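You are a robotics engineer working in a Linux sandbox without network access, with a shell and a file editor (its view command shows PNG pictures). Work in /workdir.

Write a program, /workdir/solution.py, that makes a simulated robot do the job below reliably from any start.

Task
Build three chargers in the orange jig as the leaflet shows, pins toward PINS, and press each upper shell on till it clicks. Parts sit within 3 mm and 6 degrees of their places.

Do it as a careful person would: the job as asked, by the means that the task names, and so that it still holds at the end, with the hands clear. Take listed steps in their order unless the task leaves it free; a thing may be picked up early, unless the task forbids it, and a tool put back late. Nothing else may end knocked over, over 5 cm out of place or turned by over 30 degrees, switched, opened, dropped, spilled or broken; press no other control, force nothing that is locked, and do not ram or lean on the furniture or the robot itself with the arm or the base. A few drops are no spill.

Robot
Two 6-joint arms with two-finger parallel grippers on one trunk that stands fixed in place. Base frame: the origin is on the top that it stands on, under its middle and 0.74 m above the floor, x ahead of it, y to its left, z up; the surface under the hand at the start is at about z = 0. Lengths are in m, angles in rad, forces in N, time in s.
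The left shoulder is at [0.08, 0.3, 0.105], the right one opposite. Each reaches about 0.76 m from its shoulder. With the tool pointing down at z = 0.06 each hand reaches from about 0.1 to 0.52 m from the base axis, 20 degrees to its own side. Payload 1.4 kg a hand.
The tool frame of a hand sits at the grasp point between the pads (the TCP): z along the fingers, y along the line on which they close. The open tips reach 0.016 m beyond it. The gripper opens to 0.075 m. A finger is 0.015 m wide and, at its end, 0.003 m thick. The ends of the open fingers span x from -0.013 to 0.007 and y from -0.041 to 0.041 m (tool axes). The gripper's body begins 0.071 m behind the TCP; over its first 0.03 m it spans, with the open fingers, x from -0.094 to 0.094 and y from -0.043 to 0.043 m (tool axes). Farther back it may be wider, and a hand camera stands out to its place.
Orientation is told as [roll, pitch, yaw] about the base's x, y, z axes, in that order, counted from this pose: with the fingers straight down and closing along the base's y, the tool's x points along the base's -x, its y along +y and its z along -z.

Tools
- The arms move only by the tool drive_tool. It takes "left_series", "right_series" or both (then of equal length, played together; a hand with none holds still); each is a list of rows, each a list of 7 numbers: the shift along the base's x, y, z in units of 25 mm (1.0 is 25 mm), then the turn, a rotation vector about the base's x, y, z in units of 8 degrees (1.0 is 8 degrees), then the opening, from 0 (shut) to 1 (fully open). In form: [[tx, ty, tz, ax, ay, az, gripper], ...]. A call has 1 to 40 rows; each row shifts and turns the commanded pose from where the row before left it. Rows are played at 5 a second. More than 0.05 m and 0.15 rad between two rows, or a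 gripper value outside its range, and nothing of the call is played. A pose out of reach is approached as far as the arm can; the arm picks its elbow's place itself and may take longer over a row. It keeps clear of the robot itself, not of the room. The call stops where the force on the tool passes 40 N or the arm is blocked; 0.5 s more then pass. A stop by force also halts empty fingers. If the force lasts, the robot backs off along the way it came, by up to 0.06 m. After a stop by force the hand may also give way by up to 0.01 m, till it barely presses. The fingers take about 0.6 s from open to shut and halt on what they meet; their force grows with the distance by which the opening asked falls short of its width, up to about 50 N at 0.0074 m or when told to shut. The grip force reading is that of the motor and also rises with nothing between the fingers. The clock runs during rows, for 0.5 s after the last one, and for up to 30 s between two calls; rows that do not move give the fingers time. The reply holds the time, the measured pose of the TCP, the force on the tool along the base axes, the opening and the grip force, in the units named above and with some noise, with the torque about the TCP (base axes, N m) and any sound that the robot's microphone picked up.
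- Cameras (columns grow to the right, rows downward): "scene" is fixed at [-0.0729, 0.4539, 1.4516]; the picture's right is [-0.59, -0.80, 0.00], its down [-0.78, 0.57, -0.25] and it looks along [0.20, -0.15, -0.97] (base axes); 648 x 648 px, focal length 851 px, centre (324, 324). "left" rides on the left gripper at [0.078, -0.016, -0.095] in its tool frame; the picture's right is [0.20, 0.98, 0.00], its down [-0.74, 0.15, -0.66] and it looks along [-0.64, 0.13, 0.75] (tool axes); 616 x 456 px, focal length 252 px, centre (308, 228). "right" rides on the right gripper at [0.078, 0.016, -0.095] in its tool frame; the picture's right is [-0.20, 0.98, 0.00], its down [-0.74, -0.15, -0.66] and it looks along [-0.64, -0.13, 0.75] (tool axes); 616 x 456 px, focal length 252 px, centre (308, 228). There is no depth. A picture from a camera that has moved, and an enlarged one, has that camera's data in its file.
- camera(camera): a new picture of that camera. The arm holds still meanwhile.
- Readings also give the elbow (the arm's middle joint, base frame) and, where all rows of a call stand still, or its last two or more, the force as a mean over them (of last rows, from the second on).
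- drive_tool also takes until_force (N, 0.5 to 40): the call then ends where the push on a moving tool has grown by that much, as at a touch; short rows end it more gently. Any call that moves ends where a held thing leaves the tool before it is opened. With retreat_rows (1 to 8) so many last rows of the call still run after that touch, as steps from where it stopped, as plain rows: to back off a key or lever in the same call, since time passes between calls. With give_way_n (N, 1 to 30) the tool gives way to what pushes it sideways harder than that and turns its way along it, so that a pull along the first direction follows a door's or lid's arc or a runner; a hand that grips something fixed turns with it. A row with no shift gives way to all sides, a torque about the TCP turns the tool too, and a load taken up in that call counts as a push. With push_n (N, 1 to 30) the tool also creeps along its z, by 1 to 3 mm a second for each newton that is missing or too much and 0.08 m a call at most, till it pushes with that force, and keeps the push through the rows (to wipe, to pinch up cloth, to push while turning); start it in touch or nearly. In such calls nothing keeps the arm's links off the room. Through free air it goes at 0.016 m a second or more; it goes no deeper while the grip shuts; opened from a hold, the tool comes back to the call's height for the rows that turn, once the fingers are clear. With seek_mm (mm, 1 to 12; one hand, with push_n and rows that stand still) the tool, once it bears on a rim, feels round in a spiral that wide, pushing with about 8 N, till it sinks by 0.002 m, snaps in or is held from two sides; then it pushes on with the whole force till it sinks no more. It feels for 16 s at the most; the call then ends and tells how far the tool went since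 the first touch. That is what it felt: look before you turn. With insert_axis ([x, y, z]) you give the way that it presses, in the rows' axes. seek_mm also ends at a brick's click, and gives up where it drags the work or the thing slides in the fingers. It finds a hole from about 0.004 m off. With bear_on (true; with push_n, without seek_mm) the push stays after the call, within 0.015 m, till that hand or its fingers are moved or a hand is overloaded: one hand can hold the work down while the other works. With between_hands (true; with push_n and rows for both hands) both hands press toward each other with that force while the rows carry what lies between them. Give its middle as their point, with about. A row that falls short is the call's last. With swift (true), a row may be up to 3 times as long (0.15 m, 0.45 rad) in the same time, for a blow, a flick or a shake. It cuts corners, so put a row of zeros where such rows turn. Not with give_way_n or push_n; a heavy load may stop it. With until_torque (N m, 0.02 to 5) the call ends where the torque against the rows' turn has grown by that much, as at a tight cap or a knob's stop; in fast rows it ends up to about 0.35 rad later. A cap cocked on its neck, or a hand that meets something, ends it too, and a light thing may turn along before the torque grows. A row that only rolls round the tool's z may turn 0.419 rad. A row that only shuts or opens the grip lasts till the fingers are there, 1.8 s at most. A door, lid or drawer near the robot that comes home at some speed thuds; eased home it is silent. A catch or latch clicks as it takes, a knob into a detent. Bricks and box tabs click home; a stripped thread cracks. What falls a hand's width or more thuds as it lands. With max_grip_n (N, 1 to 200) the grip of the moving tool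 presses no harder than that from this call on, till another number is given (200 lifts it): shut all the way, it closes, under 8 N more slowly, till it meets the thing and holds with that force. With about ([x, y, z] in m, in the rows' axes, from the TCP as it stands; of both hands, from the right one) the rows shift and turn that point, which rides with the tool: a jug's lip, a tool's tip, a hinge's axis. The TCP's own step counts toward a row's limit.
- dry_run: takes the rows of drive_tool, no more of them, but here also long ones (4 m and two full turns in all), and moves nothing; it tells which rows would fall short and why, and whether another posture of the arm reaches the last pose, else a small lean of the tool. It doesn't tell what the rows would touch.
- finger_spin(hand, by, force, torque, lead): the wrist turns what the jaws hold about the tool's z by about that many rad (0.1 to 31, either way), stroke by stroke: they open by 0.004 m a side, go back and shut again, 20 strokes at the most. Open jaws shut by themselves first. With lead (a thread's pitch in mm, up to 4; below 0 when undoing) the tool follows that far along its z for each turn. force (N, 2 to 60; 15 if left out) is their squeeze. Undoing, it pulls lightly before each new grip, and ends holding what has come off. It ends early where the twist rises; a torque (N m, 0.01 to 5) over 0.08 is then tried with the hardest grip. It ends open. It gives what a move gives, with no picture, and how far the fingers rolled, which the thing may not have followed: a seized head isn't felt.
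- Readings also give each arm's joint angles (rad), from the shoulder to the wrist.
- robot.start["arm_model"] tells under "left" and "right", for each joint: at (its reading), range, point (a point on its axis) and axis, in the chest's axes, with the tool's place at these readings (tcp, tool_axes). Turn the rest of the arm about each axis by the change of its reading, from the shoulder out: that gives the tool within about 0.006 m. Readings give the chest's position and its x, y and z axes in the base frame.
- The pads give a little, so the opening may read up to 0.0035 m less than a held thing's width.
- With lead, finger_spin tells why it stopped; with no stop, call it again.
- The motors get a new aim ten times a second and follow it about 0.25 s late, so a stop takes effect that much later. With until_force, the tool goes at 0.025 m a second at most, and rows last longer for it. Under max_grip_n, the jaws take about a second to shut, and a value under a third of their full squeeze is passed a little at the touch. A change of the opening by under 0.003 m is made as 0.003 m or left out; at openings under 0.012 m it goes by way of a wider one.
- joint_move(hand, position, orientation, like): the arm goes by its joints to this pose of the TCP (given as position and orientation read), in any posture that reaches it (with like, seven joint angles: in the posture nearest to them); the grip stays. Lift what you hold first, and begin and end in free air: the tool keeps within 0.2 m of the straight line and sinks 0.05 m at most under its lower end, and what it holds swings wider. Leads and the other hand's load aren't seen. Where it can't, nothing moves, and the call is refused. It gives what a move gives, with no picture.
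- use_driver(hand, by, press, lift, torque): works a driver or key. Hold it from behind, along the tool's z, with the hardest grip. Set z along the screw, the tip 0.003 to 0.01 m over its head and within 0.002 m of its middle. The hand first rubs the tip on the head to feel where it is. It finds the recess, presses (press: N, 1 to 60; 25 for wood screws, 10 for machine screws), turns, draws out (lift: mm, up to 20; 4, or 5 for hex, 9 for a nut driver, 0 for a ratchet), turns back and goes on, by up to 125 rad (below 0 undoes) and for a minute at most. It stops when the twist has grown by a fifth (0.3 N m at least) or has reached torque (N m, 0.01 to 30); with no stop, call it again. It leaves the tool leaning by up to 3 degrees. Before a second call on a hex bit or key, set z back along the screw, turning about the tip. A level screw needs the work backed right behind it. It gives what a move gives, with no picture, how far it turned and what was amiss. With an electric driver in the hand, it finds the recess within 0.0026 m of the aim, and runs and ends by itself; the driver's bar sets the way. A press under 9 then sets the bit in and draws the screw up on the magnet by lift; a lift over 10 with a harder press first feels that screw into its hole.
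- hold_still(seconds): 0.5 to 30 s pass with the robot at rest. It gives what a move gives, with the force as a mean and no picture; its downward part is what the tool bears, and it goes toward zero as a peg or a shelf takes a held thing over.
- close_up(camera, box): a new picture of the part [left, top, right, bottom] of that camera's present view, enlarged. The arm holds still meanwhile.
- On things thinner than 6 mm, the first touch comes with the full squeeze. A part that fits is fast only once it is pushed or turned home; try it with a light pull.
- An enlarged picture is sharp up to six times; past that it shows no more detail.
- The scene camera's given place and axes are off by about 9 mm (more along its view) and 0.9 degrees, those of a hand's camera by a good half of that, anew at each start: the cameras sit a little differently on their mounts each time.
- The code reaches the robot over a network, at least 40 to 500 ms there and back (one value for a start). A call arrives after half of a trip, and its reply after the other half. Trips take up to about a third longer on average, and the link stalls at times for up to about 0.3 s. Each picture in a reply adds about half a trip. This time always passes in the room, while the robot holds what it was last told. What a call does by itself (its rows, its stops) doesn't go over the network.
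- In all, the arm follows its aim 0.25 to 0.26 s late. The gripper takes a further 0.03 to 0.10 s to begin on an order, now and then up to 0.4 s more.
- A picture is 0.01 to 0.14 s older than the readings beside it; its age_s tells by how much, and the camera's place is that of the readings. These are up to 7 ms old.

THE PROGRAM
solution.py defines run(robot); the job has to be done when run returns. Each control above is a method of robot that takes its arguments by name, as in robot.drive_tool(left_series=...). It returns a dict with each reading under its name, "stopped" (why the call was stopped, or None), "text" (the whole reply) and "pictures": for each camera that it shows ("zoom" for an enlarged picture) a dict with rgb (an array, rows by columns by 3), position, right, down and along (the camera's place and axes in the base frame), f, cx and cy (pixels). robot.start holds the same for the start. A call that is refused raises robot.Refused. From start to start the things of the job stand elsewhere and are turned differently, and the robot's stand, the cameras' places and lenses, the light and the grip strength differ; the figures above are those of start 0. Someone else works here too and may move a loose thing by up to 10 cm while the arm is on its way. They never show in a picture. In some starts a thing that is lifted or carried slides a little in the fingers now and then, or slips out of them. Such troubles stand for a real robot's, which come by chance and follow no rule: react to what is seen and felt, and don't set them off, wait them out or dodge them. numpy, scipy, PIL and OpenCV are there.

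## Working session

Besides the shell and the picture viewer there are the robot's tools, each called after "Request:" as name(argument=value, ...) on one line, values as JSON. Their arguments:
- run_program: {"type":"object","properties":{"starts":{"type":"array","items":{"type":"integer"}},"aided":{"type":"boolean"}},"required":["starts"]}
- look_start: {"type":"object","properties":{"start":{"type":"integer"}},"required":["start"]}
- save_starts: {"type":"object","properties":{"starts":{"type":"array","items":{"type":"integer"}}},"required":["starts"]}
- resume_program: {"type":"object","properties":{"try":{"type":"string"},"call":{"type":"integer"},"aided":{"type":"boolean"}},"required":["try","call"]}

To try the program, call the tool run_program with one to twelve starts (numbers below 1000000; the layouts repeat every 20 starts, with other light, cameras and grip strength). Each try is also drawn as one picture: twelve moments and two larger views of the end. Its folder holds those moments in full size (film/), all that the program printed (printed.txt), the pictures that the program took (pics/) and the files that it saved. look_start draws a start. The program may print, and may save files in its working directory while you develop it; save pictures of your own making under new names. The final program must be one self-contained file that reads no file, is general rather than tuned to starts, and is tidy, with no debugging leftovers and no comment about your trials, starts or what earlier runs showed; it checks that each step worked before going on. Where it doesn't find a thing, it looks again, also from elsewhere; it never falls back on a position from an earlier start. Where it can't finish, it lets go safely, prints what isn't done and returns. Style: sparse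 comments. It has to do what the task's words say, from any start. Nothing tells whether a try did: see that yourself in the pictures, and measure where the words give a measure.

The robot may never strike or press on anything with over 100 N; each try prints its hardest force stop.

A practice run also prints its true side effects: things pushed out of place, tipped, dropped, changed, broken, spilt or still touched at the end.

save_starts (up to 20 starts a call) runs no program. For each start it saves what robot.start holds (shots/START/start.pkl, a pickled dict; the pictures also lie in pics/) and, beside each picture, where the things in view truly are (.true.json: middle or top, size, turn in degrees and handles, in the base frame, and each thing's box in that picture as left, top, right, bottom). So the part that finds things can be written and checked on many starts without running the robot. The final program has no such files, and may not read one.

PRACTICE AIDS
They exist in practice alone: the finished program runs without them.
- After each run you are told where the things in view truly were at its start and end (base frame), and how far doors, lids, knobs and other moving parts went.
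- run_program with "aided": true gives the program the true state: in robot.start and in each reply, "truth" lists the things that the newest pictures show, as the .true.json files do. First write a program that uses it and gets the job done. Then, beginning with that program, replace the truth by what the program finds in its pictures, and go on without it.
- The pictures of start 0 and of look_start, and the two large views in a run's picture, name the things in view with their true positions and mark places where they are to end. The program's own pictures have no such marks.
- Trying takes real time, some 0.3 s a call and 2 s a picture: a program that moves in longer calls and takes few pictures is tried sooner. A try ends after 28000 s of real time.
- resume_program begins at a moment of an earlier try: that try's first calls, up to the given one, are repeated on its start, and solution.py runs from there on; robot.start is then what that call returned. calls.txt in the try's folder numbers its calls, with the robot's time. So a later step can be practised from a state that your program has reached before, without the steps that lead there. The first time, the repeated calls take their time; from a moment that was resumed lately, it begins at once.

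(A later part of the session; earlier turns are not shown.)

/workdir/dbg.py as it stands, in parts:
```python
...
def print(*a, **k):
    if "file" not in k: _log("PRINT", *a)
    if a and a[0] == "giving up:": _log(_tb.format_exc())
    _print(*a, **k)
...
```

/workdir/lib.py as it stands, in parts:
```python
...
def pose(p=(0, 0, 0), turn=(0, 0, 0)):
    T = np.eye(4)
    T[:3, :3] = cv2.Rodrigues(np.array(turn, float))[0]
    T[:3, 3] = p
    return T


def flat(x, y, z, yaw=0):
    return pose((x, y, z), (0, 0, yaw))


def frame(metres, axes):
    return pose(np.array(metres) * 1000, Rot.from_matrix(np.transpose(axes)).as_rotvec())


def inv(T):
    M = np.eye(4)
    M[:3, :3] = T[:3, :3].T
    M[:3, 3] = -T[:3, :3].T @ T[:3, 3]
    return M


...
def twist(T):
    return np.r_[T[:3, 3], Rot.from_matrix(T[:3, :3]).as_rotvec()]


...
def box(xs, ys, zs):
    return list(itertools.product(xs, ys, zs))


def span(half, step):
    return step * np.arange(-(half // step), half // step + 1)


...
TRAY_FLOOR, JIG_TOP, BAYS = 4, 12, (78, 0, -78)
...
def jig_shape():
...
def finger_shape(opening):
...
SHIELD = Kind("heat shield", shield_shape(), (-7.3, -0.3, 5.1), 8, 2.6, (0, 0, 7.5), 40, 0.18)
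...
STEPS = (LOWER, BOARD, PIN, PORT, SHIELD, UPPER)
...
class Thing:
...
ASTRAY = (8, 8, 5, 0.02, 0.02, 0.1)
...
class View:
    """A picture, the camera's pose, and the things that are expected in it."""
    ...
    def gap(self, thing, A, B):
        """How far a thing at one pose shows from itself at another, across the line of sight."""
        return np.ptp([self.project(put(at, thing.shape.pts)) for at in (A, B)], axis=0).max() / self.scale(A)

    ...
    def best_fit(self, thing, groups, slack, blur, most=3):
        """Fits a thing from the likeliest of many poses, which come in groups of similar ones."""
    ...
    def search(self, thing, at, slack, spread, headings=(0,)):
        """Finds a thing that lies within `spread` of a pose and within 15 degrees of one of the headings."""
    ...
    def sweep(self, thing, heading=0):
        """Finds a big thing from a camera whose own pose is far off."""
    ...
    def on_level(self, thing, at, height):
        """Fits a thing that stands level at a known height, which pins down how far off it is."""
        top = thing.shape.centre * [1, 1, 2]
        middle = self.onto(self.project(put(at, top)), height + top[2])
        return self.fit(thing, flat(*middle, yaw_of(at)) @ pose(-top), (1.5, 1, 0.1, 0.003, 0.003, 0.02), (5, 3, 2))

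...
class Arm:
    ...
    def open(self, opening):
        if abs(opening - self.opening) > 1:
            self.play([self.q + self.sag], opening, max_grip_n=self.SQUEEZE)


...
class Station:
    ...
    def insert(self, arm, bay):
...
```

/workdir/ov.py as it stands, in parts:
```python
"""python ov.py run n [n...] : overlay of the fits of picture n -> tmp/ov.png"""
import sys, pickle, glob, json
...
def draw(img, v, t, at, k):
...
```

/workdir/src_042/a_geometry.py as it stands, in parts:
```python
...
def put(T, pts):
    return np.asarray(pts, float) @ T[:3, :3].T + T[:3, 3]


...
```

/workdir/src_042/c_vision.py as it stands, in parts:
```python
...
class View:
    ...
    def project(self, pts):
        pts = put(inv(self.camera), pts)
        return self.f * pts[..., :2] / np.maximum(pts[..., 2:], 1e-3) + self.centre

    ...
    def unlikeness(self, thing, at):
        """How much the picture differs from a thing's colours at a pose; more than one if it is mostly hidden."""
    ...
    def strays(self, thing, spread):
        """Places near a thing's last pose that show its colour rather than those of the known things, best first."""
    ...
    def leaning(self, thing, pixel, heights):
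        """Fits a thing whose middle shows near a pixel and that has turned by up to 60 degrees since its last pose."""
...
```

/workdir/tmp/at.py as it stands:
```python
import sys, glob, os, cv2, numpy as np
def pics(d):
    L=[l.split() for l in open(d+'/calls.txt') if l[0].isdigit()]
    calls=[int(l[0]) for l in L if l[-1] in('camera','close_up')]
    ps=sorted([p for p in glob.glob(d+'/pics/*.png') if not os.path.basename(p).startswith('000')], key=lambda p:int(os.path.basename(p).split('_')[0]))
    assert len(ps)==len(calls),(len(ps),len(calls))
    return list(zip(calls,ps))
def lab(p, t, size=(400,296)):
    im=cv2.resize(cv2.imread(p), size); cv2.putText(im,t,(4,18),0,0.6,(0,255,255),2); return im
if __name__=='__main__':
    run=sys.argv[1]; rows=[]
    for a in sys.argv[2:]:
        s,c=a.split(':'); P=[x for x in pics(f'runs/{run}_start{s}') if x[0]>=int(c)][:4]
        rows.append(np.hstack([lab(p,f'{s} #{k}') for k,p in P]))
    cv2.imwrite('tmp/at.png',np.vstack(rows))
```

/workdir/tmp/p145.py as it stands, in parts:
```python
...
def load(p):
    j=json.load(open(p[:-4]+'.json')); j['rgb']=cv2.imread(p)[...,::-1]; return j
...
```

View /workdir/tmp/mo.png

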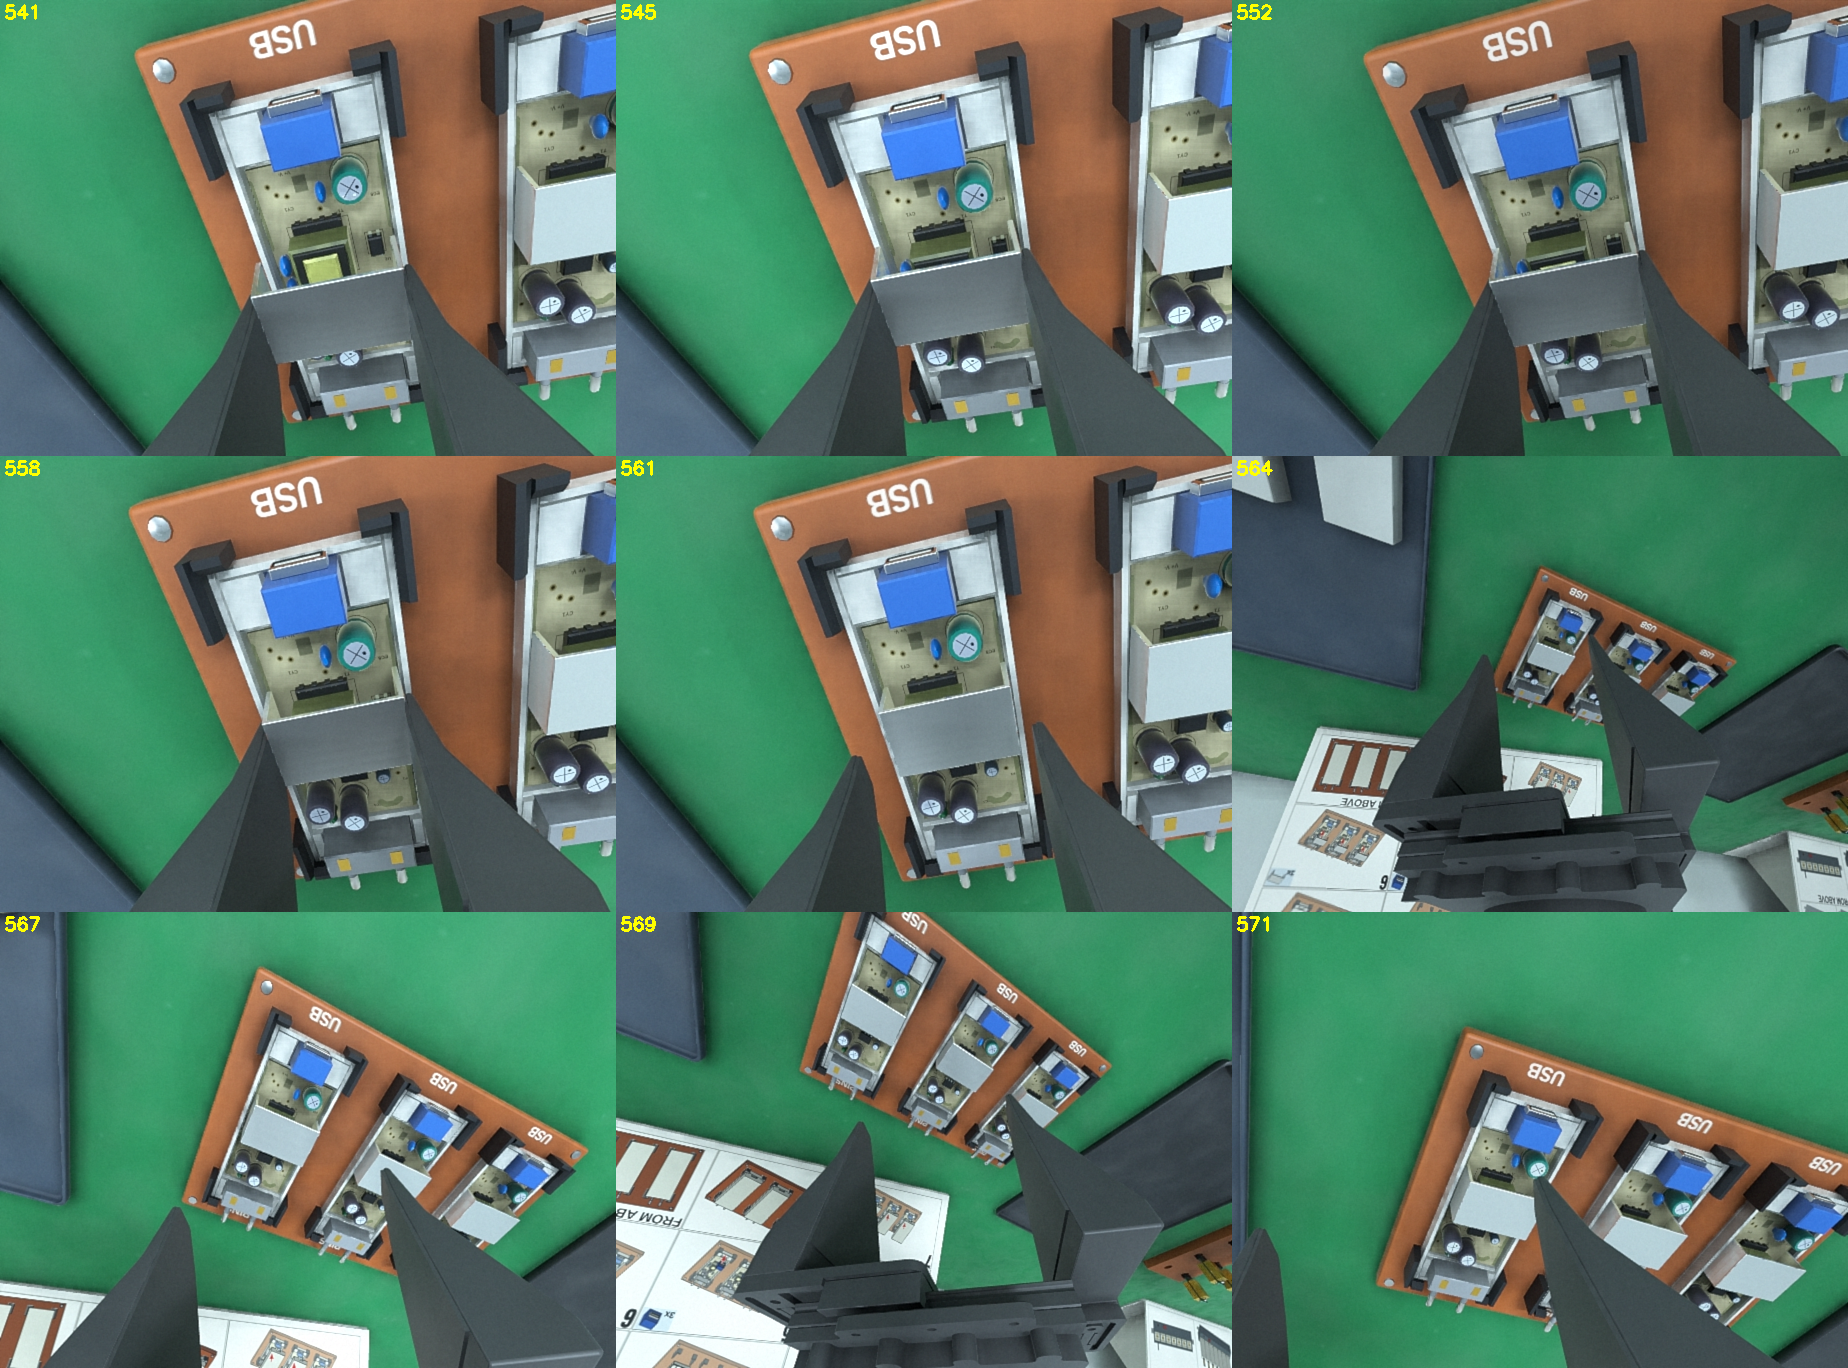

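```bash
cd /workdir; sed -n 1,135p src/b_things.py; sed -n 225,330p src/d_arm.py
```

```text
# ---------------------------------------------------------------- the things

GROUND, DARK, WHITE, GREY = (48, 78, 66), (45, 44, 43), (215, 215, 210), (125, 125, 122)
MAT, TRAY = (45, 120, 78), (50, 55, 65)
TRAY_FLOOR, JIG_TOP, BAYS = 4, 12, (78, 0, -78)
FINGERTIP = 16
FINGERS_DOWN = pose(turn=(0, np.pi, 0))


def ring(u, v, radius):
    return [(u + radius * np.cos(a), v + radius * np.sin(a)) for a in (np.arange(10) + 0.5) * np.pi / 5]


def upright(outline, heights):
    return [(x, y, z) for x, y in outline for z in heights]


def jig_shape():
    solids = [Solid(box((-72, 77.8), (-117.9, 117.9), (-JIG_TOP, 0)), (200, 100, 50), (120, 60, 30), (1, 1))]
    post = [(0, 0), (4, 0), (4, 15.8), (1.6, 15.8), (0, 12.8)]
    for bay, sx, sy in box(BAYS, (-1, 1), (-1, 1)):
        for pts in ([(sx * x, bay + sy * (23.5 + u), z) for u, z in post for x in (40, 60)],
                    [(sx * (56 + u), bay + sy * y, z) for u, z in post for y in (16.5, 23.5)]):
            solids.append(Solid(pts, (40, 40, 42), (25, 25, 27)))
    return Shape(solids)


def lower_shape():
    wall, height = (WHITE, GREY, (0.2, 0.2)), (0, 10)
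    solids = [Solid(box((-36, 36), (-16, 16), (2, 2.1)), (185, 185, 182), GREY, track=False),
              Solid(box((-53.5, 53.5), (-21.3, 21.3), (0, 2)), GREY, track=False)]
    for s in (-1, 1):
        solids += [Solid(box((-55.6, 55.6), (s * 21.3, s * 23.15), height), *wall),
                   Solid(box((s * 53.2, s * 55.6), (-21.3, 21.3), height), *wall),
                   Solid(box((40.3, 53.2), (s * 16.2, s * 21.3), height), WHITE, GREY, track="top"),
                   Solid(box((-53.2, -40.3), (s * 10, s * 21.3), height), WHITE, GREY, track="top"),
                   Solid(box((s * 38.8, s * 40.3), (-21.3, 21.3), (0, 7.8)), WHITE, GREY, track=False)]
    return Shape(solids)


def board_shape():
    blue, metal = (40, 110, 210), (165, 170, 185)
    cans = [(-31.15, 9.75, 15, 3.45, (30, 120, 105)), (26.6, -2.35, 17.6, 3.3, (60, 50, 65)),
            (20.4, -12.85, 17.8, 3.3, (60, 50, 65))]
    marked = [(box((-38, 38), (-20, 20), (0, 1.6)), (205, 190, 125), (90, 85, 50)),
              (box((-15.3, -0.65), (-11.25, 5.05), (14.8, 15.8)), DARK),
              (box((-12.9, -2.5), (-8.4, 2.3), (15.8, 16)), (240, 230, 110)),
              (box((12.6, 18.8), (-4.75, 4.75), (1.6, 4.9)), DARK),
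              (box((-10, -3.6), (11.6, 16.3), (1.6, 4.9)), DARK)]
    marked += [(upright(ring(x, y, 1.03 * r), (z - 0.05, z)), metal) for x, y, z, r, _ in cans]
    plain = [(box((-16.3, 0), (-12, 5.8), (1.6, 14.8)), (110, 110, 55)), (box((-20, 4), (-10.7, 4.7), (1.6, 4)), DARK),
             (box((-11, 2.5), (-17.3, -14.5), (1.6, 9.5)), blue), (box((-32.5, -26.5), (-1, 2), (1.6, 9)), blue),
             (upright(ring(15.1, 9.7, 2.3), (1.6, 10.7)), (60, 70, 80))]
    plain += [(upright(ring(x, y, r + 1.4), (1.6, z - 0.05)), colour) for x, y, z, r, colour in cans]
    return Shape([Solid(*piece, track="top") for piece in marked] + [Solid(*piece, track=False) for piece in plain])


def pin_shape():
    solids = [Solid(box((-5.8, 5.8), (-16, 16), (0, 20)), (125, 125, 132), (80, 78, 78), (0.5, 1.2))]
    for s in (-1, 1):
        solids += [Solid(box((-4, 2.07), (s * 7.43, s * 11.54), (20, 20.2)), (130, 95, 30)),
                   Solid([(x, y, z) for y, z in ring(s * 9.5, 12, 1.7) for x in (5.8, 24.5)], (135, 135, 135))]
    return Shape(solids)


def port_shape():
    return Shape([Solid(box((-5.8, 5.8), (-9, 9), (0, 19.9)), (55, 105, 185), (28, 58, 120), (0.5, 1.2)),
                  Solid(box((-8.3, -5.8), (-6.94, 6.94), (7.9, 13.5)), (130, 135, 150), (20, 20, 20), track=False),
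                  Solid(box((-8.35, -8), (-5.8, 5.8), (9.7, 13.5)), (135, 135, 135), track=False)])


def shield_shape():
    legs = [Solid(box((-11.85, 11.85), (s * 18.6, s * 19.85), (0, 15.5)), GROUND, track=False) for s in (-1, 1)]
    return Shape([Solid(box((-11.85, 11.85), (-19.85, 19.85), (15.5, 17)), (140, 140, 140), GROUND, track="top")] + legs)


def upper_shape():
    arrow = upright([(-43, 0), (-32.3, 8.9), (-32.3, -8.9)], (17, 17.05))
    return Shape([Solid(box((-55.55, 55.55), (-23.05, 23.05), (0, 17)), WHITE, GREY, (0.3, 0)),
                  Solid(arrow, (50, 95, 195), track="top")])


def finger_shape(opening):
    levels = [(FINGERTIP, (7, -4.8), (0, 2.95)), (-9, (6.5, -26.5), (0.5, 7.4)), (-48, (6.8, -59.4), (3.2, 22.9))]
    solids = [Solid(box((-60, 12), (-opening / 2 - 28, opening / 2 + 28), (-100, -48)), DARK, track=False)]
    for s in (-1, 1):
        cuts = [box(xs, [s * (opening / 2 + y) for y in ys], [z]) for z, xs, ys in levels]
        solids += [Solid(cuts[0] + cuts[1], DARK), Solid(cuts[1] + cuts[2], DARK)]
    return Shape(solids)


@dataclass(eq=False)
class Kind:
    name: str
    shape: Shape
    seat: tuple     # its origin in the lower shell's frame
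    entry: float    # how far over its seat it may first touch something
    drop: float     # how far over its seat it may be let go
    tips: tuple     # where the fingertips go
    width: float
    unlike: float   # how much a picture of it may differ from its rough colours
    tint: tuple = (1, 0, 0)

    @property
    def weights(self):
        """How much an error in each of the six ways counts over its seat."""
        return np.array([1, 1, 0.5, 25, 25, max(25, self.shape.size[0] / 2)]) / 0.7


LOWER = Kind("lower shell", lower_shape(), (0, 0, 0), 15.8, 5, (0, 0, 2), 46.3, 0.26)
BOARD = Kind("board", board_shape(), (0, 0, 3.5), 6.5, 3.2, (-7, -3, 11.6), 17.8, 0.34)
PIN = Kind("pin block", pin_shape(), (46.6, 0, 2), 8, 4, (-1, 0, 10), 32, 0.21)
PORT = Kind("port block", port_shape(), (-46.6, 0, 2), 8, 4, (-1, 0, 10), 18, 0.28, (-0.5, -0.5, 1))
SHIELD = Kind("heat shield", shield_shape(), (-7.3, -0.3, 5.1), 8, 2.6, (0, 0, 7.5), 40, 0.18)
UPPER = Kind("upper shell", upper_shape(), (0, 0, 10.7), 5.1, 4.4, (0, 0, 3), 46.1, 0.2)
STEPS = (LOWER, BOARD, PIN, PORT, SHIELD, UPPER)


@dataclass(eq=False)
class Thing:
    shape: Shape
    at: np.ndarray
    kind: Kind = None
    home: np.ndarray = None   # where it last stood
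    fallen: bool = False
    lost: bool = False


def corners(thing, margin=0):
    return np.vstack([put(thing.at, thing.shape.pts) + d for d in box((-margin, margin), (-margin, margin), [0])])


def lowest(thing, at):
    return put(at, thing.shape.pts)[:, 2].min()

    def go(self, goal, speed=6, free=True):
        path = self.line(goal, speed)
        self.reach_for(path[-1], via=path[:-1], free=free)

    def travel(self, goal):
        """Goes up to travel height, across, and down to the goal."""
        path = [self.q]
        if self.tool()[2, 3] < self.TRAVEL - 5:
            path += self.line(raised(self.tool(), self.TRAVEL - self.tool()[2, 3]), 14)
        path += self.line(raised(goal, max(0, self.TRAVEL - goal[2, 3])), 28, path[-1])
        if goal[2, 3] < self.TRAVEL:
            path += self.line(goal, 12, path[-1])
        self.reach_for(path[-1], via=path[1:-1])
        self.sag_aloft = self.sag

    def miss(self, goal, point):
        return shift_between(self.tool() @ point, goal @ point)

    def nudge(self, goal, point, weights, free=True):
        """A small step toward a pose, by those joints that promise the least error at `point` of the tool."""
        if np.linalg.norm(self.miss(goal, point) * [1, 1, 1, 100, 100, 100]) > 20:
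            return self.go(goal, free=free)
        T, J = self.chain.forward(self.q)
        J[:3] += np.cross(J[3:].T, T[:3, :3] @ point[:3, 3]).T
        J, miss = J * np.array(weights)[:, None], self.miss(goal, point) * weights
        options = []
        for joints in np.array(list(itertools.product((False, True), repeat=6)))[1:]:
            step = np.linalg.lstsq(J * joints, miss, rcond=None)[0]
            scatter = np.square(J * joints * self.SCATTER).sum()
            options.append((np.square(J @ step - miss).sum() + scatter, step, joints))
        _, step, joints = min(options, key=lambda option: option[0])
        rest = shift_between(self.tool(np.pad(step, 6)) @ point, goal @ point) * weights
        self.reach_for(self.q + step + np.linalg.lstsq(J * joints, rest, rcond=None)[0], joints, free=free)

    def settle(self, goal, point, weights, tries=6, free=True):
        """Nudges till the weighted error is under one."""
        for _ in range(tries):
            if np.linalg.norm(self.miss(goal, point) * weights) < 1:
                break
            self.nudge(goal, point, weights, free)

    def creep(self, goal, point, weights):
        """Goes down to a pose in short steps, each corrected sideways, unless something holds the hand up."""
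        depth = max(0, -self.miss(goal, point)[2])
        for height in np.linspace(depth, 0, int(depth / 3.2) + 2)[1:]:
            self.nudge(raised(goal, height), point, weights * [1, 1, 2, 2, 2, 1], free=False)
            if self.miss(raised(goal, height), point)[2] < -6:
                break

    def press(self, force):
        """Pushes down, harder step by step, till it clicks or the push reaches `force`, and lifts off."""
        top = self.chain.forward(self.aim)[0]
        below = lambda depth: self.chain.solve(raised(top, -depth), self.aim)[0]
        for depth in range(20, 100, 6):
            self.play([below(depth)] * 3, lag=150)
            if self.clicked or self.reply[self.name + "_force"][2] > force:
                break
        self.play([below(d) for d in np.linspace(depth, -12, 8)])

    def open(self, opening):
        if abs(opening - self.opening) > 1:
            self.play([self.q + self.sag], opening, max_grip_n=self.SQUEEZE)
```

```bash
cd /workdir; cat > tmp/rp.py <<'E'
import sys, json
sys.path.insert(0,'.'); sys.path.insert(0,'tmp')
from lib import *
from at import pics
from PIL import Image
import ov
np.set_printoptions(precision=2, suppress=True, linewidth=200)
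K=np.array([1,1,1,57,57,57])
NOM={'left':frame([0.078,-0.016,-0.095],[[0.20,0.98,0],[-0.74,0.15,-0.66],[-0.64,0.13,0.75]]),
   'right':frame([0.078,0.016,-0.095],[[-0.20,0.98,0],[-0.74,-0.15,-0.66],[-0.64,-0.13,0.75]])}
def raw(p):
    j=json.load(open(p[:-4]+'.json')); j['rgb']=np.array(Image.open(p).convert('RGB')); return j
def mount_of(d,name):
    view=View(raw(f'{d}/pics/000_{name}.png'),NOM[name],[Thing(finger_shape(75),np.eye(4))])
    steps=span(15,1.5)
    groups=[np.array([pose(view.camera[:3,:3]@np.add(s,(0,0,z))) for s in box(steps,steps,[0])]) for z in span(30,3)]
    fit=view.best_fit(view.things[0],groups,[6]*3+[0.004]*3,blur=3)
    return inv(fit.at)@view.camera
def scene(d,call,name,width,jig_at,kinds,mount):
    view=View(raw(dict(pics(d))[call]))
    jig=Thing(jig_shape(),jig_at)
    bays=[{k:Thing(k.shape,jig_at@flat(0,b,0)@pose(k.seat),k) for k in ks} for b,ks in zip(BAYS,kinds)]
    view.camera=view.told@inv(NOM[name])@mount
    fingers=Thing(finger_shape(width),view.camera@inv(mount))
    view.things=[fingers,jig]+[p for b in bays for p in b.values()]
    fit=view.sweep(jig)
    for _ in range(2):
        view.camera=jig_at@inv(fit.at)@view.camera; fingers.at=view.camera@inv(mount)
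        fit=view.fit(jig,jig_at,(4,4,4,.015,.015,.015),(10,5,2))
    print('jig',call,round(fit.share,2),fit.count)
    return view,jig,bays
def show(view,p,items,k=2):
    img=cv2.resize(np.array(Image.open(p).convert('RGB')),None,fx=k,fy=k,interpolation=cv2.INTER_CUBIC)
    for t,at in items: ov.draw(img,view,t,at,k)
    return img
if __name__=='__main__':
    d='runs/042_start205'; m=mount_of(d,'right'); print(twist(inv(NOM['right'])@m)*K)
    J=flat(300,-50,12)
    view,jig,bays=scene(d,561,'right',47,J,[STEPS[:5],STEPS[:5],STEPS[:4]],m)
    seat=J@flat(0,-78,0)@pose(SHIELD.seat); part=Thing(SHIELD.shape,seat,SHIELD); view.things.append(part)
    for x in span(6,1.5):
        f=view.on_level(part,seat@flat(x,0,0),seat[2,3]); print(x,round(f.share,2),f.count,twist(inv(seat)@f.at)*K)
    o=view.search(part,seat,ASTRAY,12); print(round(o.share,2),o.count,twist(inv(seat)@o.at)*K, view.gap(part,seat,o.at))
    f=view.on_level(part,seat,seat[2,3])
    P=dict(pics(d))[561]
    Image.fromarray(np.hstack([show(view,P,[(part,a)],3)[550:1100,300:1000] for a in (f.at,o.at)])).save('tmp/ov.png')
E
python tmp/rp.py
```

```text
[ 0.42  3.23 -3.18  0.16  0.04  0.32]
jig 561 0.82 277
-6.0 0.44 63 [-5.46  0.68  0.    0.    0.   -0.13]
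-4.5 0.44 63 [-5.45  0.68 -0.   -0.   -0.   -0.13]
-3.0 0.45 63 [-2.49  0.68  0.   -0.01 -0.    0.18]
-1.5 0.45 63 [-2.48  0.68 -0.   -0.01 -0.01  0.17]
0.0 0.68 62 [ 1.4   0.68  0.03  0.02 -0.08 -0.63]
1.5 0.65 62 [ 1.42  0.68  0.02  0.02 -0.08 -0.62]
3.0 0.66 61 [ 1.45  0.68  0.01  0.03 -0.08 -0.63]
4.5 0.41 59 [ 5.46  0.68  0.    0.02  0.01 -0.3 ]
6.0 0.39 59 [ 5.62  0.69  0.01 -0.   -0.    0.06]
0.82 63 [-1.15  1.96  4.1   0.64  0.85 -0.62] 2.6596739666025893
```

View /workdir/tmp/ov.png

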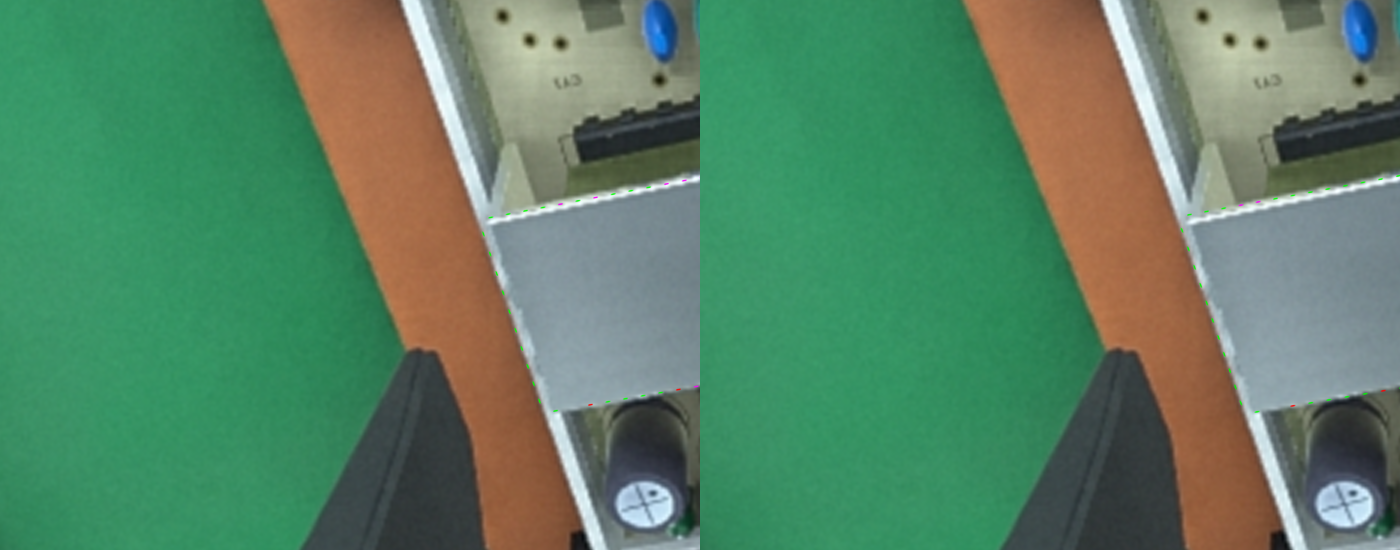

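```bash
cd /workdir; grep -l "isn't seated" runs/0[234]*/printed.txt; grep -h "isn't seated" runs/0[234]*/printed.txt | sort | uniq -c; cat > tmp/rp2.py <<'E'
from rp import *
d='runs/042_start205'; m=mount_of(d,'right')
J=flat(300,-50,12)
for call in (567,569,571):
    view,jig,bays=scene(d,call,'right',75,J,[STEPS[:5],STEPS[:5],STEPS[:4]],m)
    seat=J@flat(0,-78,0)@pose(SHIELD.seat); part=Thing(SHIELD.shape,seat@flat(-1,2,4),SHIELD)
    f=view.on_level(part,seat,seat[2,3]); print(' level',round(f.share,2),f.count,twist(inv(seat)@f.at)*K, view.unlikeness(part,f.at))
    own=view.project(put(part.at,part.shape.centre))
    for pixel in [own]+list(view.strays(part,80)):
        f=view.leaning(part,pixel,(20,30,40)); print('  lean',pixel-own,round(f.share,2),f.count,twist(inv(seat)@f.at)*K, view.unlikeness(part,f.at))
E
PYTHONPATH=tmp python tmp/rp2.py
```

```text
runs/026_start42/printed.txt
runs/026_start44/printed.txt
runs/026_start55/printed.txt
runs/026_start56/printed.txt
runs/027_start64/printed.txt
runs/028_start79/printed.txt
runs/029_start85/printed.txt
runs/035_start128/printed.txt
runs/042_start205/printed.txt
      3 the heat shield isn't seated; trying again
      1 the port block isn't seated; trying again
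      5 the upper shell isn't seated; trying againTraceback (most recent call last):
  File "/workdir/tmp/rp2.py", line 1, in <module>
    from rp import *
  File "/workdir/tmp/rp.py", line 3, in <module>
    from lib import *
  File "/workdir/lib.py", line 9, in <module>
    import cv2
ModuleNotFoundError: No module named 'cv2'
```

```bash
cd /workdir; for f in $(grep -l "isn't seated" runs/0[234]*/log.txt); do echo $f; grep -B9 "isn't seated" $f | grep -v move | cut -c1-170; done | tail -80; echo; grep -h "CONFIRMED" -B3 runs/03[2456]*/log.txt | grep "heat shield" | grep -E " (fit|best) " | awk '{print $3, $7}' | cut -d/ -f1 | awk '{print $1, substr($2,1,3)}' | sort | uniq -c
```

```text
runs/026_start42/log.txt
1247   1600 RELEASE left
1248   1601    l open 25 -> 25.1 0.1
1249   1603 CONFIRM left 0 port block[261.42 310.11  16.2 ]
1250   1604     fit #1250 jig 0.86/286 at [306.71 232.12  11.53] d -1.3 0.1 -0.5 0 5 -0
1250   1604     fit #1250 lower shell 0.91/153 at [308.4  310.23  11.99] d -0.2 0.0 -0.0 -0 0 4
1250   1604   bay 0 port block off -0.4 -0.1 2.2 1 16 4
1250   1604     fit #1250 port block 0.40/37 at [261.05 310.68  14.  ] d -0.8 0.5 -0.0 -1 -1 18
1250   1604     best #1250 port block 0.78/36 at [264.45 311.1   11.98] d 2.7 0.9 -2.0 0 58 -19
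1250   1604 PRINT the port block isn't seated; trying again
runs/026_start44/log.txt
1115   1926   SEATED True 0.7 -0.1 2.1 12 -4 -1
1115   1926 RELEASE right
1116   1928    r open 53.1 -> 53.4 0.0
1117   1930 CONFIRM right 2 upper shell[304.68 -22.13  24.82]
1118   1931     fit #1118 jig 0.87/232 at [305.    55.39  12.62] d 1.0 -0.6 0.6 1 -1 -3
1118   1931   bay 2 upper shell off 0.7 -0.1 2.1 12 -4 -1
1118   1931     fit #1118 upper shell 0.51/188 at [303.59 -22.57  22.63] d -0.4 -0.6 -0.1 -1 1 -1
1118   1931     best #1118 upper shell 0.99/180 at [304.54 -22.23  16.76] d 0.5 -0.2 -5.9 5 -8 0
1118   1931 PRINT the upper shell isn't seated; trying again
runs/026_start55/log.txt
 766   1671 RELEASE left
 767   1674    l open 53.1 -> 53.6 0.1
 768   1677 CONFIRM left 1 upper shell[307.77 256.38  20.63]
 769   1678     fit #769 jig 0.65/344 at [307.84 256.88  12.  ] d -0.2 0.9 -0.0 1 0 2
 769   1678     best #769 jig 0.65/344 at [307.84 256.88  11.99] d -0.2 0.9 -0.0 1 0 2
 769   1678   bay 1 upper shell off -0.2 0.4 -2.1 -5 -1 -1
 769   1678     fit #769 upper shell 0.51/210 at [306.92 256.24  22.67] d -1.1 0.2 -0.0 1 -1 3
 769   1679     best #769 upper shell 0.95/204 at [307.85 255.84  17.2 ] d -0.1 -0.2 -5.5 -4 -2 2
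 769   1679 PRINT the upper shell isn't seated; trying again
runs/026_start56/log.txt
1285   1622 RELEASE left
1286   1624    l open 47 -> 47.2 0.0
1287   1626 CONFIRM left 2 heat shield[296.72 157.38  17.03]
1288   1628     fit #1288 jig 0.79/301 at [303.7  236.28  12.2 ] d -0.3 0.3 0.2 -1 -0 1
1288   1628     fit #1288 lower shell 0.90/218 at [304.56 158.33  12.02] d 0.1 0.0 0.0 0 0 0
1288   1628   bay 2 heat shield off -0.6 -1.0 -0.1 -2 1 -20
1288   1628     fit #1288 heat shield 0.55/57 at [295.7  157.42  17.21] d -1.0 0.0 0.2 3 -0 -0
1288   1628     best #1288 heat shield 0.96/58 at [293.46 157.72  18.37] d -3.3 0.2 1.3 31 69 22
1288   1628 PRINT the heat shield isn't seated; trying again
runs/027_start64/log.txt
 527    912 RELEASE right
 528    914    r open 47 -> 47.1 0.0
 529    916 CONFIRM right 2 heat shield[298.32 -42.    17.06]
 530    919     fit #530 jig 0.81/275 at [308.18  35.36  12.56] d 0.2 -0.6 0.6 -0 3 -2
 530    919     fit #530 lower shell 0.89/211 at [305.75 -42.36  12.03] d 0.0 0.1 0.0 0 -1 1
 530    919   bay 2 heat shield off -0.2 0.1 -0.1 1 -1 -2
 530    919     fit #530 heat shield 0.47/63 at [298.53 -41.52  17.19] d 0.2 0.5 0.1 -1 -1 -29
 530    919     best #530 heat shield 0.76/64 at [296.39 -41.16  20.32] d -2.0 0.8 3.3 17 1 -3
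 530    919 PRINT the heat shield isn't seated; trying again
runs/028_start79/log.txt
 536   1652   SEATED True -1.9 0.1 3.4 2 15 1
 536   1652 RELEASE right
 537   1655    r open 53.1 -> 52.6 0.1
 538   1658 CONFIRM right 2 upper shell[ 317.05 -109.42   26.12]
 539   1660     fit #539 jig 0.76/254 at [316.13 -32.83  12.5 ] d 0.1 -0.8 0.5 0 1 -3
 539   1660   bay 2 upper shell off -1.9 0.1 3.4 2 15 1
 539   1660     fit #539 upper shell 0.46/205 at [ 319.47 -109.41   22.58] d 0.5 0.1 -0.1 -1 12 -17
 539   1660     best #539 upper shell 0.90/210 at [ 318.38 -109.52   24.85] d -0.6 -0.0 2.1 5 59 -12
 539   1660 PRINT the upper shell isn't seated; trying again
runs/029_start85/log.txt
 566   1449   SEATED True -1.1 1.4 3.9 7 4 -2
 566   1449 RELEASE right
 567   1452    r open 53.1 -> 52.6 0.1
 568   1453 CONFIRM right 2 upper shell[ 307.4  -132.25   26.6 ]
 569   1454     fit #569 jig 0.83/257 at [307.87 -56.26  12.05] d -0.1 -0.3 0.0 -2 2 -1
 569   1455   bay 2 upper shell off -1.1 1.4 3.9 7 4 -2
 569   1455     fit #569 upper shell 0.58/185 at [ 307.6  -133.5    22.75] d -0.9 0.1 0.0 0 -4 -16
 569   1455     best #569 upper shell 0.89/211 at [ 308.07 -133.52   24.97] d -0.4 0.1 2.3 6 58 -14
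 569   1455 PRINT the upper shell isn't seated; trying again
runs/035_start128/log.txt
 791   1434   SEATED True -0.8 0.7 3.9 -8 5 0
 791   1434 RELEASE right
 792   1436    r open 53.1 -> 53.6 0.1
 793   1437 CONFIRM right 2 upper shell[307.74  87.13  26.64]
 794   1438     fit #794 jig 0.87/301 at [309.01 163.34  12.07] d 1.0 -0.7 0.1 0 -1 -1
 794   1438   bay 2 upper shell off -0.8 0.7 3.9 -8 5 0
 794   1438     fit #794 upper shell 0.50/185 at [308.18  86.05  22.63] d -0.3 -0.4 -0.1 -2 3 -10
 794   1438     best #794 upper shell 0.90/199 at [308.41  86.06  24.82] d -0.1 -0.4 2.1 7 58 -9
 794   1438 PRINT the upper shell isn't seated; trying again

      2 best 0.3
      1 best 0.4
      1 best 0.5
     19 best 0.6
     23 best 0.7
      2 fit 0.1
     34 fit 0.2
     57 fit 0.3
     13 fit 0.4
     38 fit 0.5
     63 fit 0.6
     24 fit 0.7
     13 fit 0.8
```

```bash
cd /workdir; time python tmp/rp2.py; grep -A12 "shield isn't seated" runs/027_start64/log.txt | cut -c1-150 | grep -v move; cat runs/027_start64/printed.txt | tail -5; cat runs/035_start128/printed.txt | tail;  grep -A40 "isn't seated" runs/035_start128/log.txt | cut -c1-150 | grep -v move | head -30
```

```text
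jig 567 0.92 284
 level 0.58 33 [ 1.45  1.14  0.02  0.01 -0.02 -0.01] 0.15320311325967753
  lean [0. 0.] 0.75 34 [-0.47 -0.22 10.93  6.92 -4.09 -0.63] 0.20548324244949542
  lean [-13.68  -7.21] 0.79 37 [  3.99   2.15  14.88  17.87 -21.13   0.73] 0.24871718980105118
  lean [ 17.56 -38.58] 0.78 19 [-31.58  -8.59  -8.28 -15.53 -10.18  -1.9 ] 0.295122829577405
  lean [  9.72 -15.96] 0.74 39 [-20.67   3.46  15.4   24.52 -19.39   1.89] 0.2628256681306054
jig 569 0.91 204
 level 0.61 31 [ 1.5  -0.71  0.01  0.02 -0.01 -1.08] 0.1404735130848512
  lean [0. 0.] 0.85 16 [ -0.73  -0.74  17.21 -14.11  35.75   6.3 ] 0.44298834120482206
  lean [ 19.13 -31.19] 0.85 37 [-14.14   5.1   15.46   6.94 -36.97   3.38] 0.2755942360866274
  lean [  2.55 -15.48] 0.79 38 [-27.01  -2.25  12.61 -13.24  11.47   0.88] 0.28280659673432373
  lean [-13.02  69.79] 0.77 26 [ 41.57  -2.69  18.45 -30.09  16.36   7.94] 0.27825349063388094
jig 571 0.94 412
 level 0.81 31 [ 1.25  1.29  0.02 -0.01 -0.08  0.12] 0.16835128879468286
  lean [0. 0.] 0.81 31 [ 0.95  0.08  1.91 -1.54 -2.4  -0.4 ] 0.16381213029316796
  lean [-31.17  -9.52] 0.63 30 [  7.29 -11.06  -5.72  -9.77  -8.82  -3.76] 0.2660220681999106
  lean [98.29 22.23] 1.0 14 [ -8.82  56.    19.55 -16.2   -6.36  -7.83] 0.18667757839595905
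  lean [ 19.41 -42.43] 0.66 35 [-35.24 -17.15  14.03 -15.2  -32.32 -15.88] 0.3422670102474023
 530    919 PRINT the heat shield isn't seated; trying again
 530    919 RECOVER right
 531    920    r open 55.1 -> 55.1 0.1
 531    920 STOCK heat shield heat shield[296.39 -41.16  20.32]
 533    925     best #533 heat shield 0.66/22 at [ 214.73 -174.43    3.81] d -9.0 -9.4 -0.2 -0 -0 1468
 533    926     best #533 heat shield 0.73/15 at [ 586.15 -106.31    1.28] d 10.2 -7.8 -2.7 2 0 1626
 534    927     best #534 heat shield 0.63/41 at [ 219.26 -173.85    3.82] d 1.0 -4.5 0.0 0 -0 -6
 534    927     fit #534 heat shield 0.49/56 at [ 218.92 -173.64    5.51] d 1.2 -4.1 1.7 -1 1 3135
 534    927       unlike #534 heat shield 0.22 yaw 1.46
 534    927       unlike #534 heat shield 0.23 yaw -1.68
 534    927 SPOT [('upp', 234, -364, 4), ('upp', 251, -212, 4), ('upp', 243, -288, 4), ('hea', 419, -232, 4), ('hea', 405, -307, 4)]
 534    927 HUNT heat shield[296.39 -41.16  20.32]
the heat shield isn't seated; trying again
charger 1: done
charger 2: done
charger 3: done
real 1873 s, cpu 53 s
the upper shell isn't seated; trying again
charger 1: done
charger 2: done
charger 3: done
real 1620 s, cpu 62 s
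 794   1438 PRINT the upper shell isn't seated; trying again
 794   1438 RECOVER right
 795   1439    r open 61.6 -> 61.6 0.1
 795   1439 STOCK upper shell
 799   1453 SPOT []
 799   1453 HUNT upper shell[308.41  86.06  24.82]
 800   1453    l open 75 -> 75.0 0.1
 802   1456     fit #802 jig 0.74/151 at [309.59 162.23  12.47] d 1.6 -1.8 0.5 -7 5 -2
 802   1459     best #802 upper shell 0.96/85 at [306.83  87.74  28.77] d -1.8 1.7 3.8 46 33 -1
 802   1459     fit #802 upper shell 0.97/78 at [307.12  87.15  27.9 ] d -1.5 1.1 3.0 26 26 0
 802   1459     fit #802 upper shell 0.97/80 at [307.06  87.19  28.03] d -1.5 1.1 3.1 27 28 1
 802   1459     fit #802 upper shell 0.98/81 at [307.02  87.2   28.13] d -1.6 1.1 3.2 26 28 0
 802   1459     fit #802 upper shell 0.97/79 at [307.11  87.22  27.92] d -1.5 1.2 3.0 26 26 1
 802   1459     fit #802 upper shell 0.97/79 at [307.02  87.21  28.09] d -1.6 1.2 3.2 27 29 1
 802   1459     fit #802 upper shell 0.97/80 at [307.08  87.18  28.02] d -1.5 1.1 3.1 26 27 1
 802   1459     fit #802 upper shell 0.97/80 at [307.02  87.18  28.07] d -1.6 1.1 3.2 26 28 0
 802   1459     fit #802 upper shell 0.97/79 at [307.07  87.15  27.97] d -1.5 1.1 3.1 25 27 0
 802   1459     fit #802 upper shell 0.97/75 at [307.14  87.26  28.03] d -1.5 1.2 3.1 33 27 -2
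 802   1459     fit #802 upper shell 0.97/79 at [307.05  87.15  28.06] d -1.6 1.1 3.1 25 28 0
 802   1459     fit #802 upper shell 0.97/78 at [307.14  87.18  27.96] d -1.5 1.1 3.1 27 26 -0
 802   1459     fit #802 upper shell 0.97/80 at [307.03  87.15  28.02] d -1.6 1.1 3.1 25 28 0
 802   1459     fit #802 upper shell 0.97/78 at [307.12  87.15  27.9 ] d -1.5 1.1 3.0 26 26 0
 802   1459     fit #802 upper shell 0.97/80 at [307.06  87.19  28.03] d -1.5 1.1 3.1 27 28 1
 802   1459     fit #802 upper shell 0.98/81 at [307.02  87.2   28.13] d -1.6 1.1 3.2 26 28 0
 802   1459     fit #802 upper shell 0.97/79 at [307.11  87.22  27.92] d -1.5 1.2 3.0 26 26 1
 802   1459     fit #802 upper shell 0.97/79 at [307.02  87.21  28.09] d -1.6 1.2 3.2 27 29 1
 802   1459     fit #802 upper shell 0.97/80 at [307.08  87.18  28.02] d -1.5 1.1 3.1 26 27 1
 802   1459     fit #802 upper shell 0.97/80 at [307.02  87.18  28.07] d -1.6 1.1 3.2 26 28 0
 802   1459     fit #802 upper shell 0.97/79 at [307.07  87.15  27.97] d -1.5 1.1 3.1 25 27 0
 802   1459     fit #802 upper shell 0.97/75 at [307.14  87.26  28.03] d -1.5 1.2 3.1 33 27 -2
real	0m24.224s
user	0m21.700s
sys	0m0.290s
```

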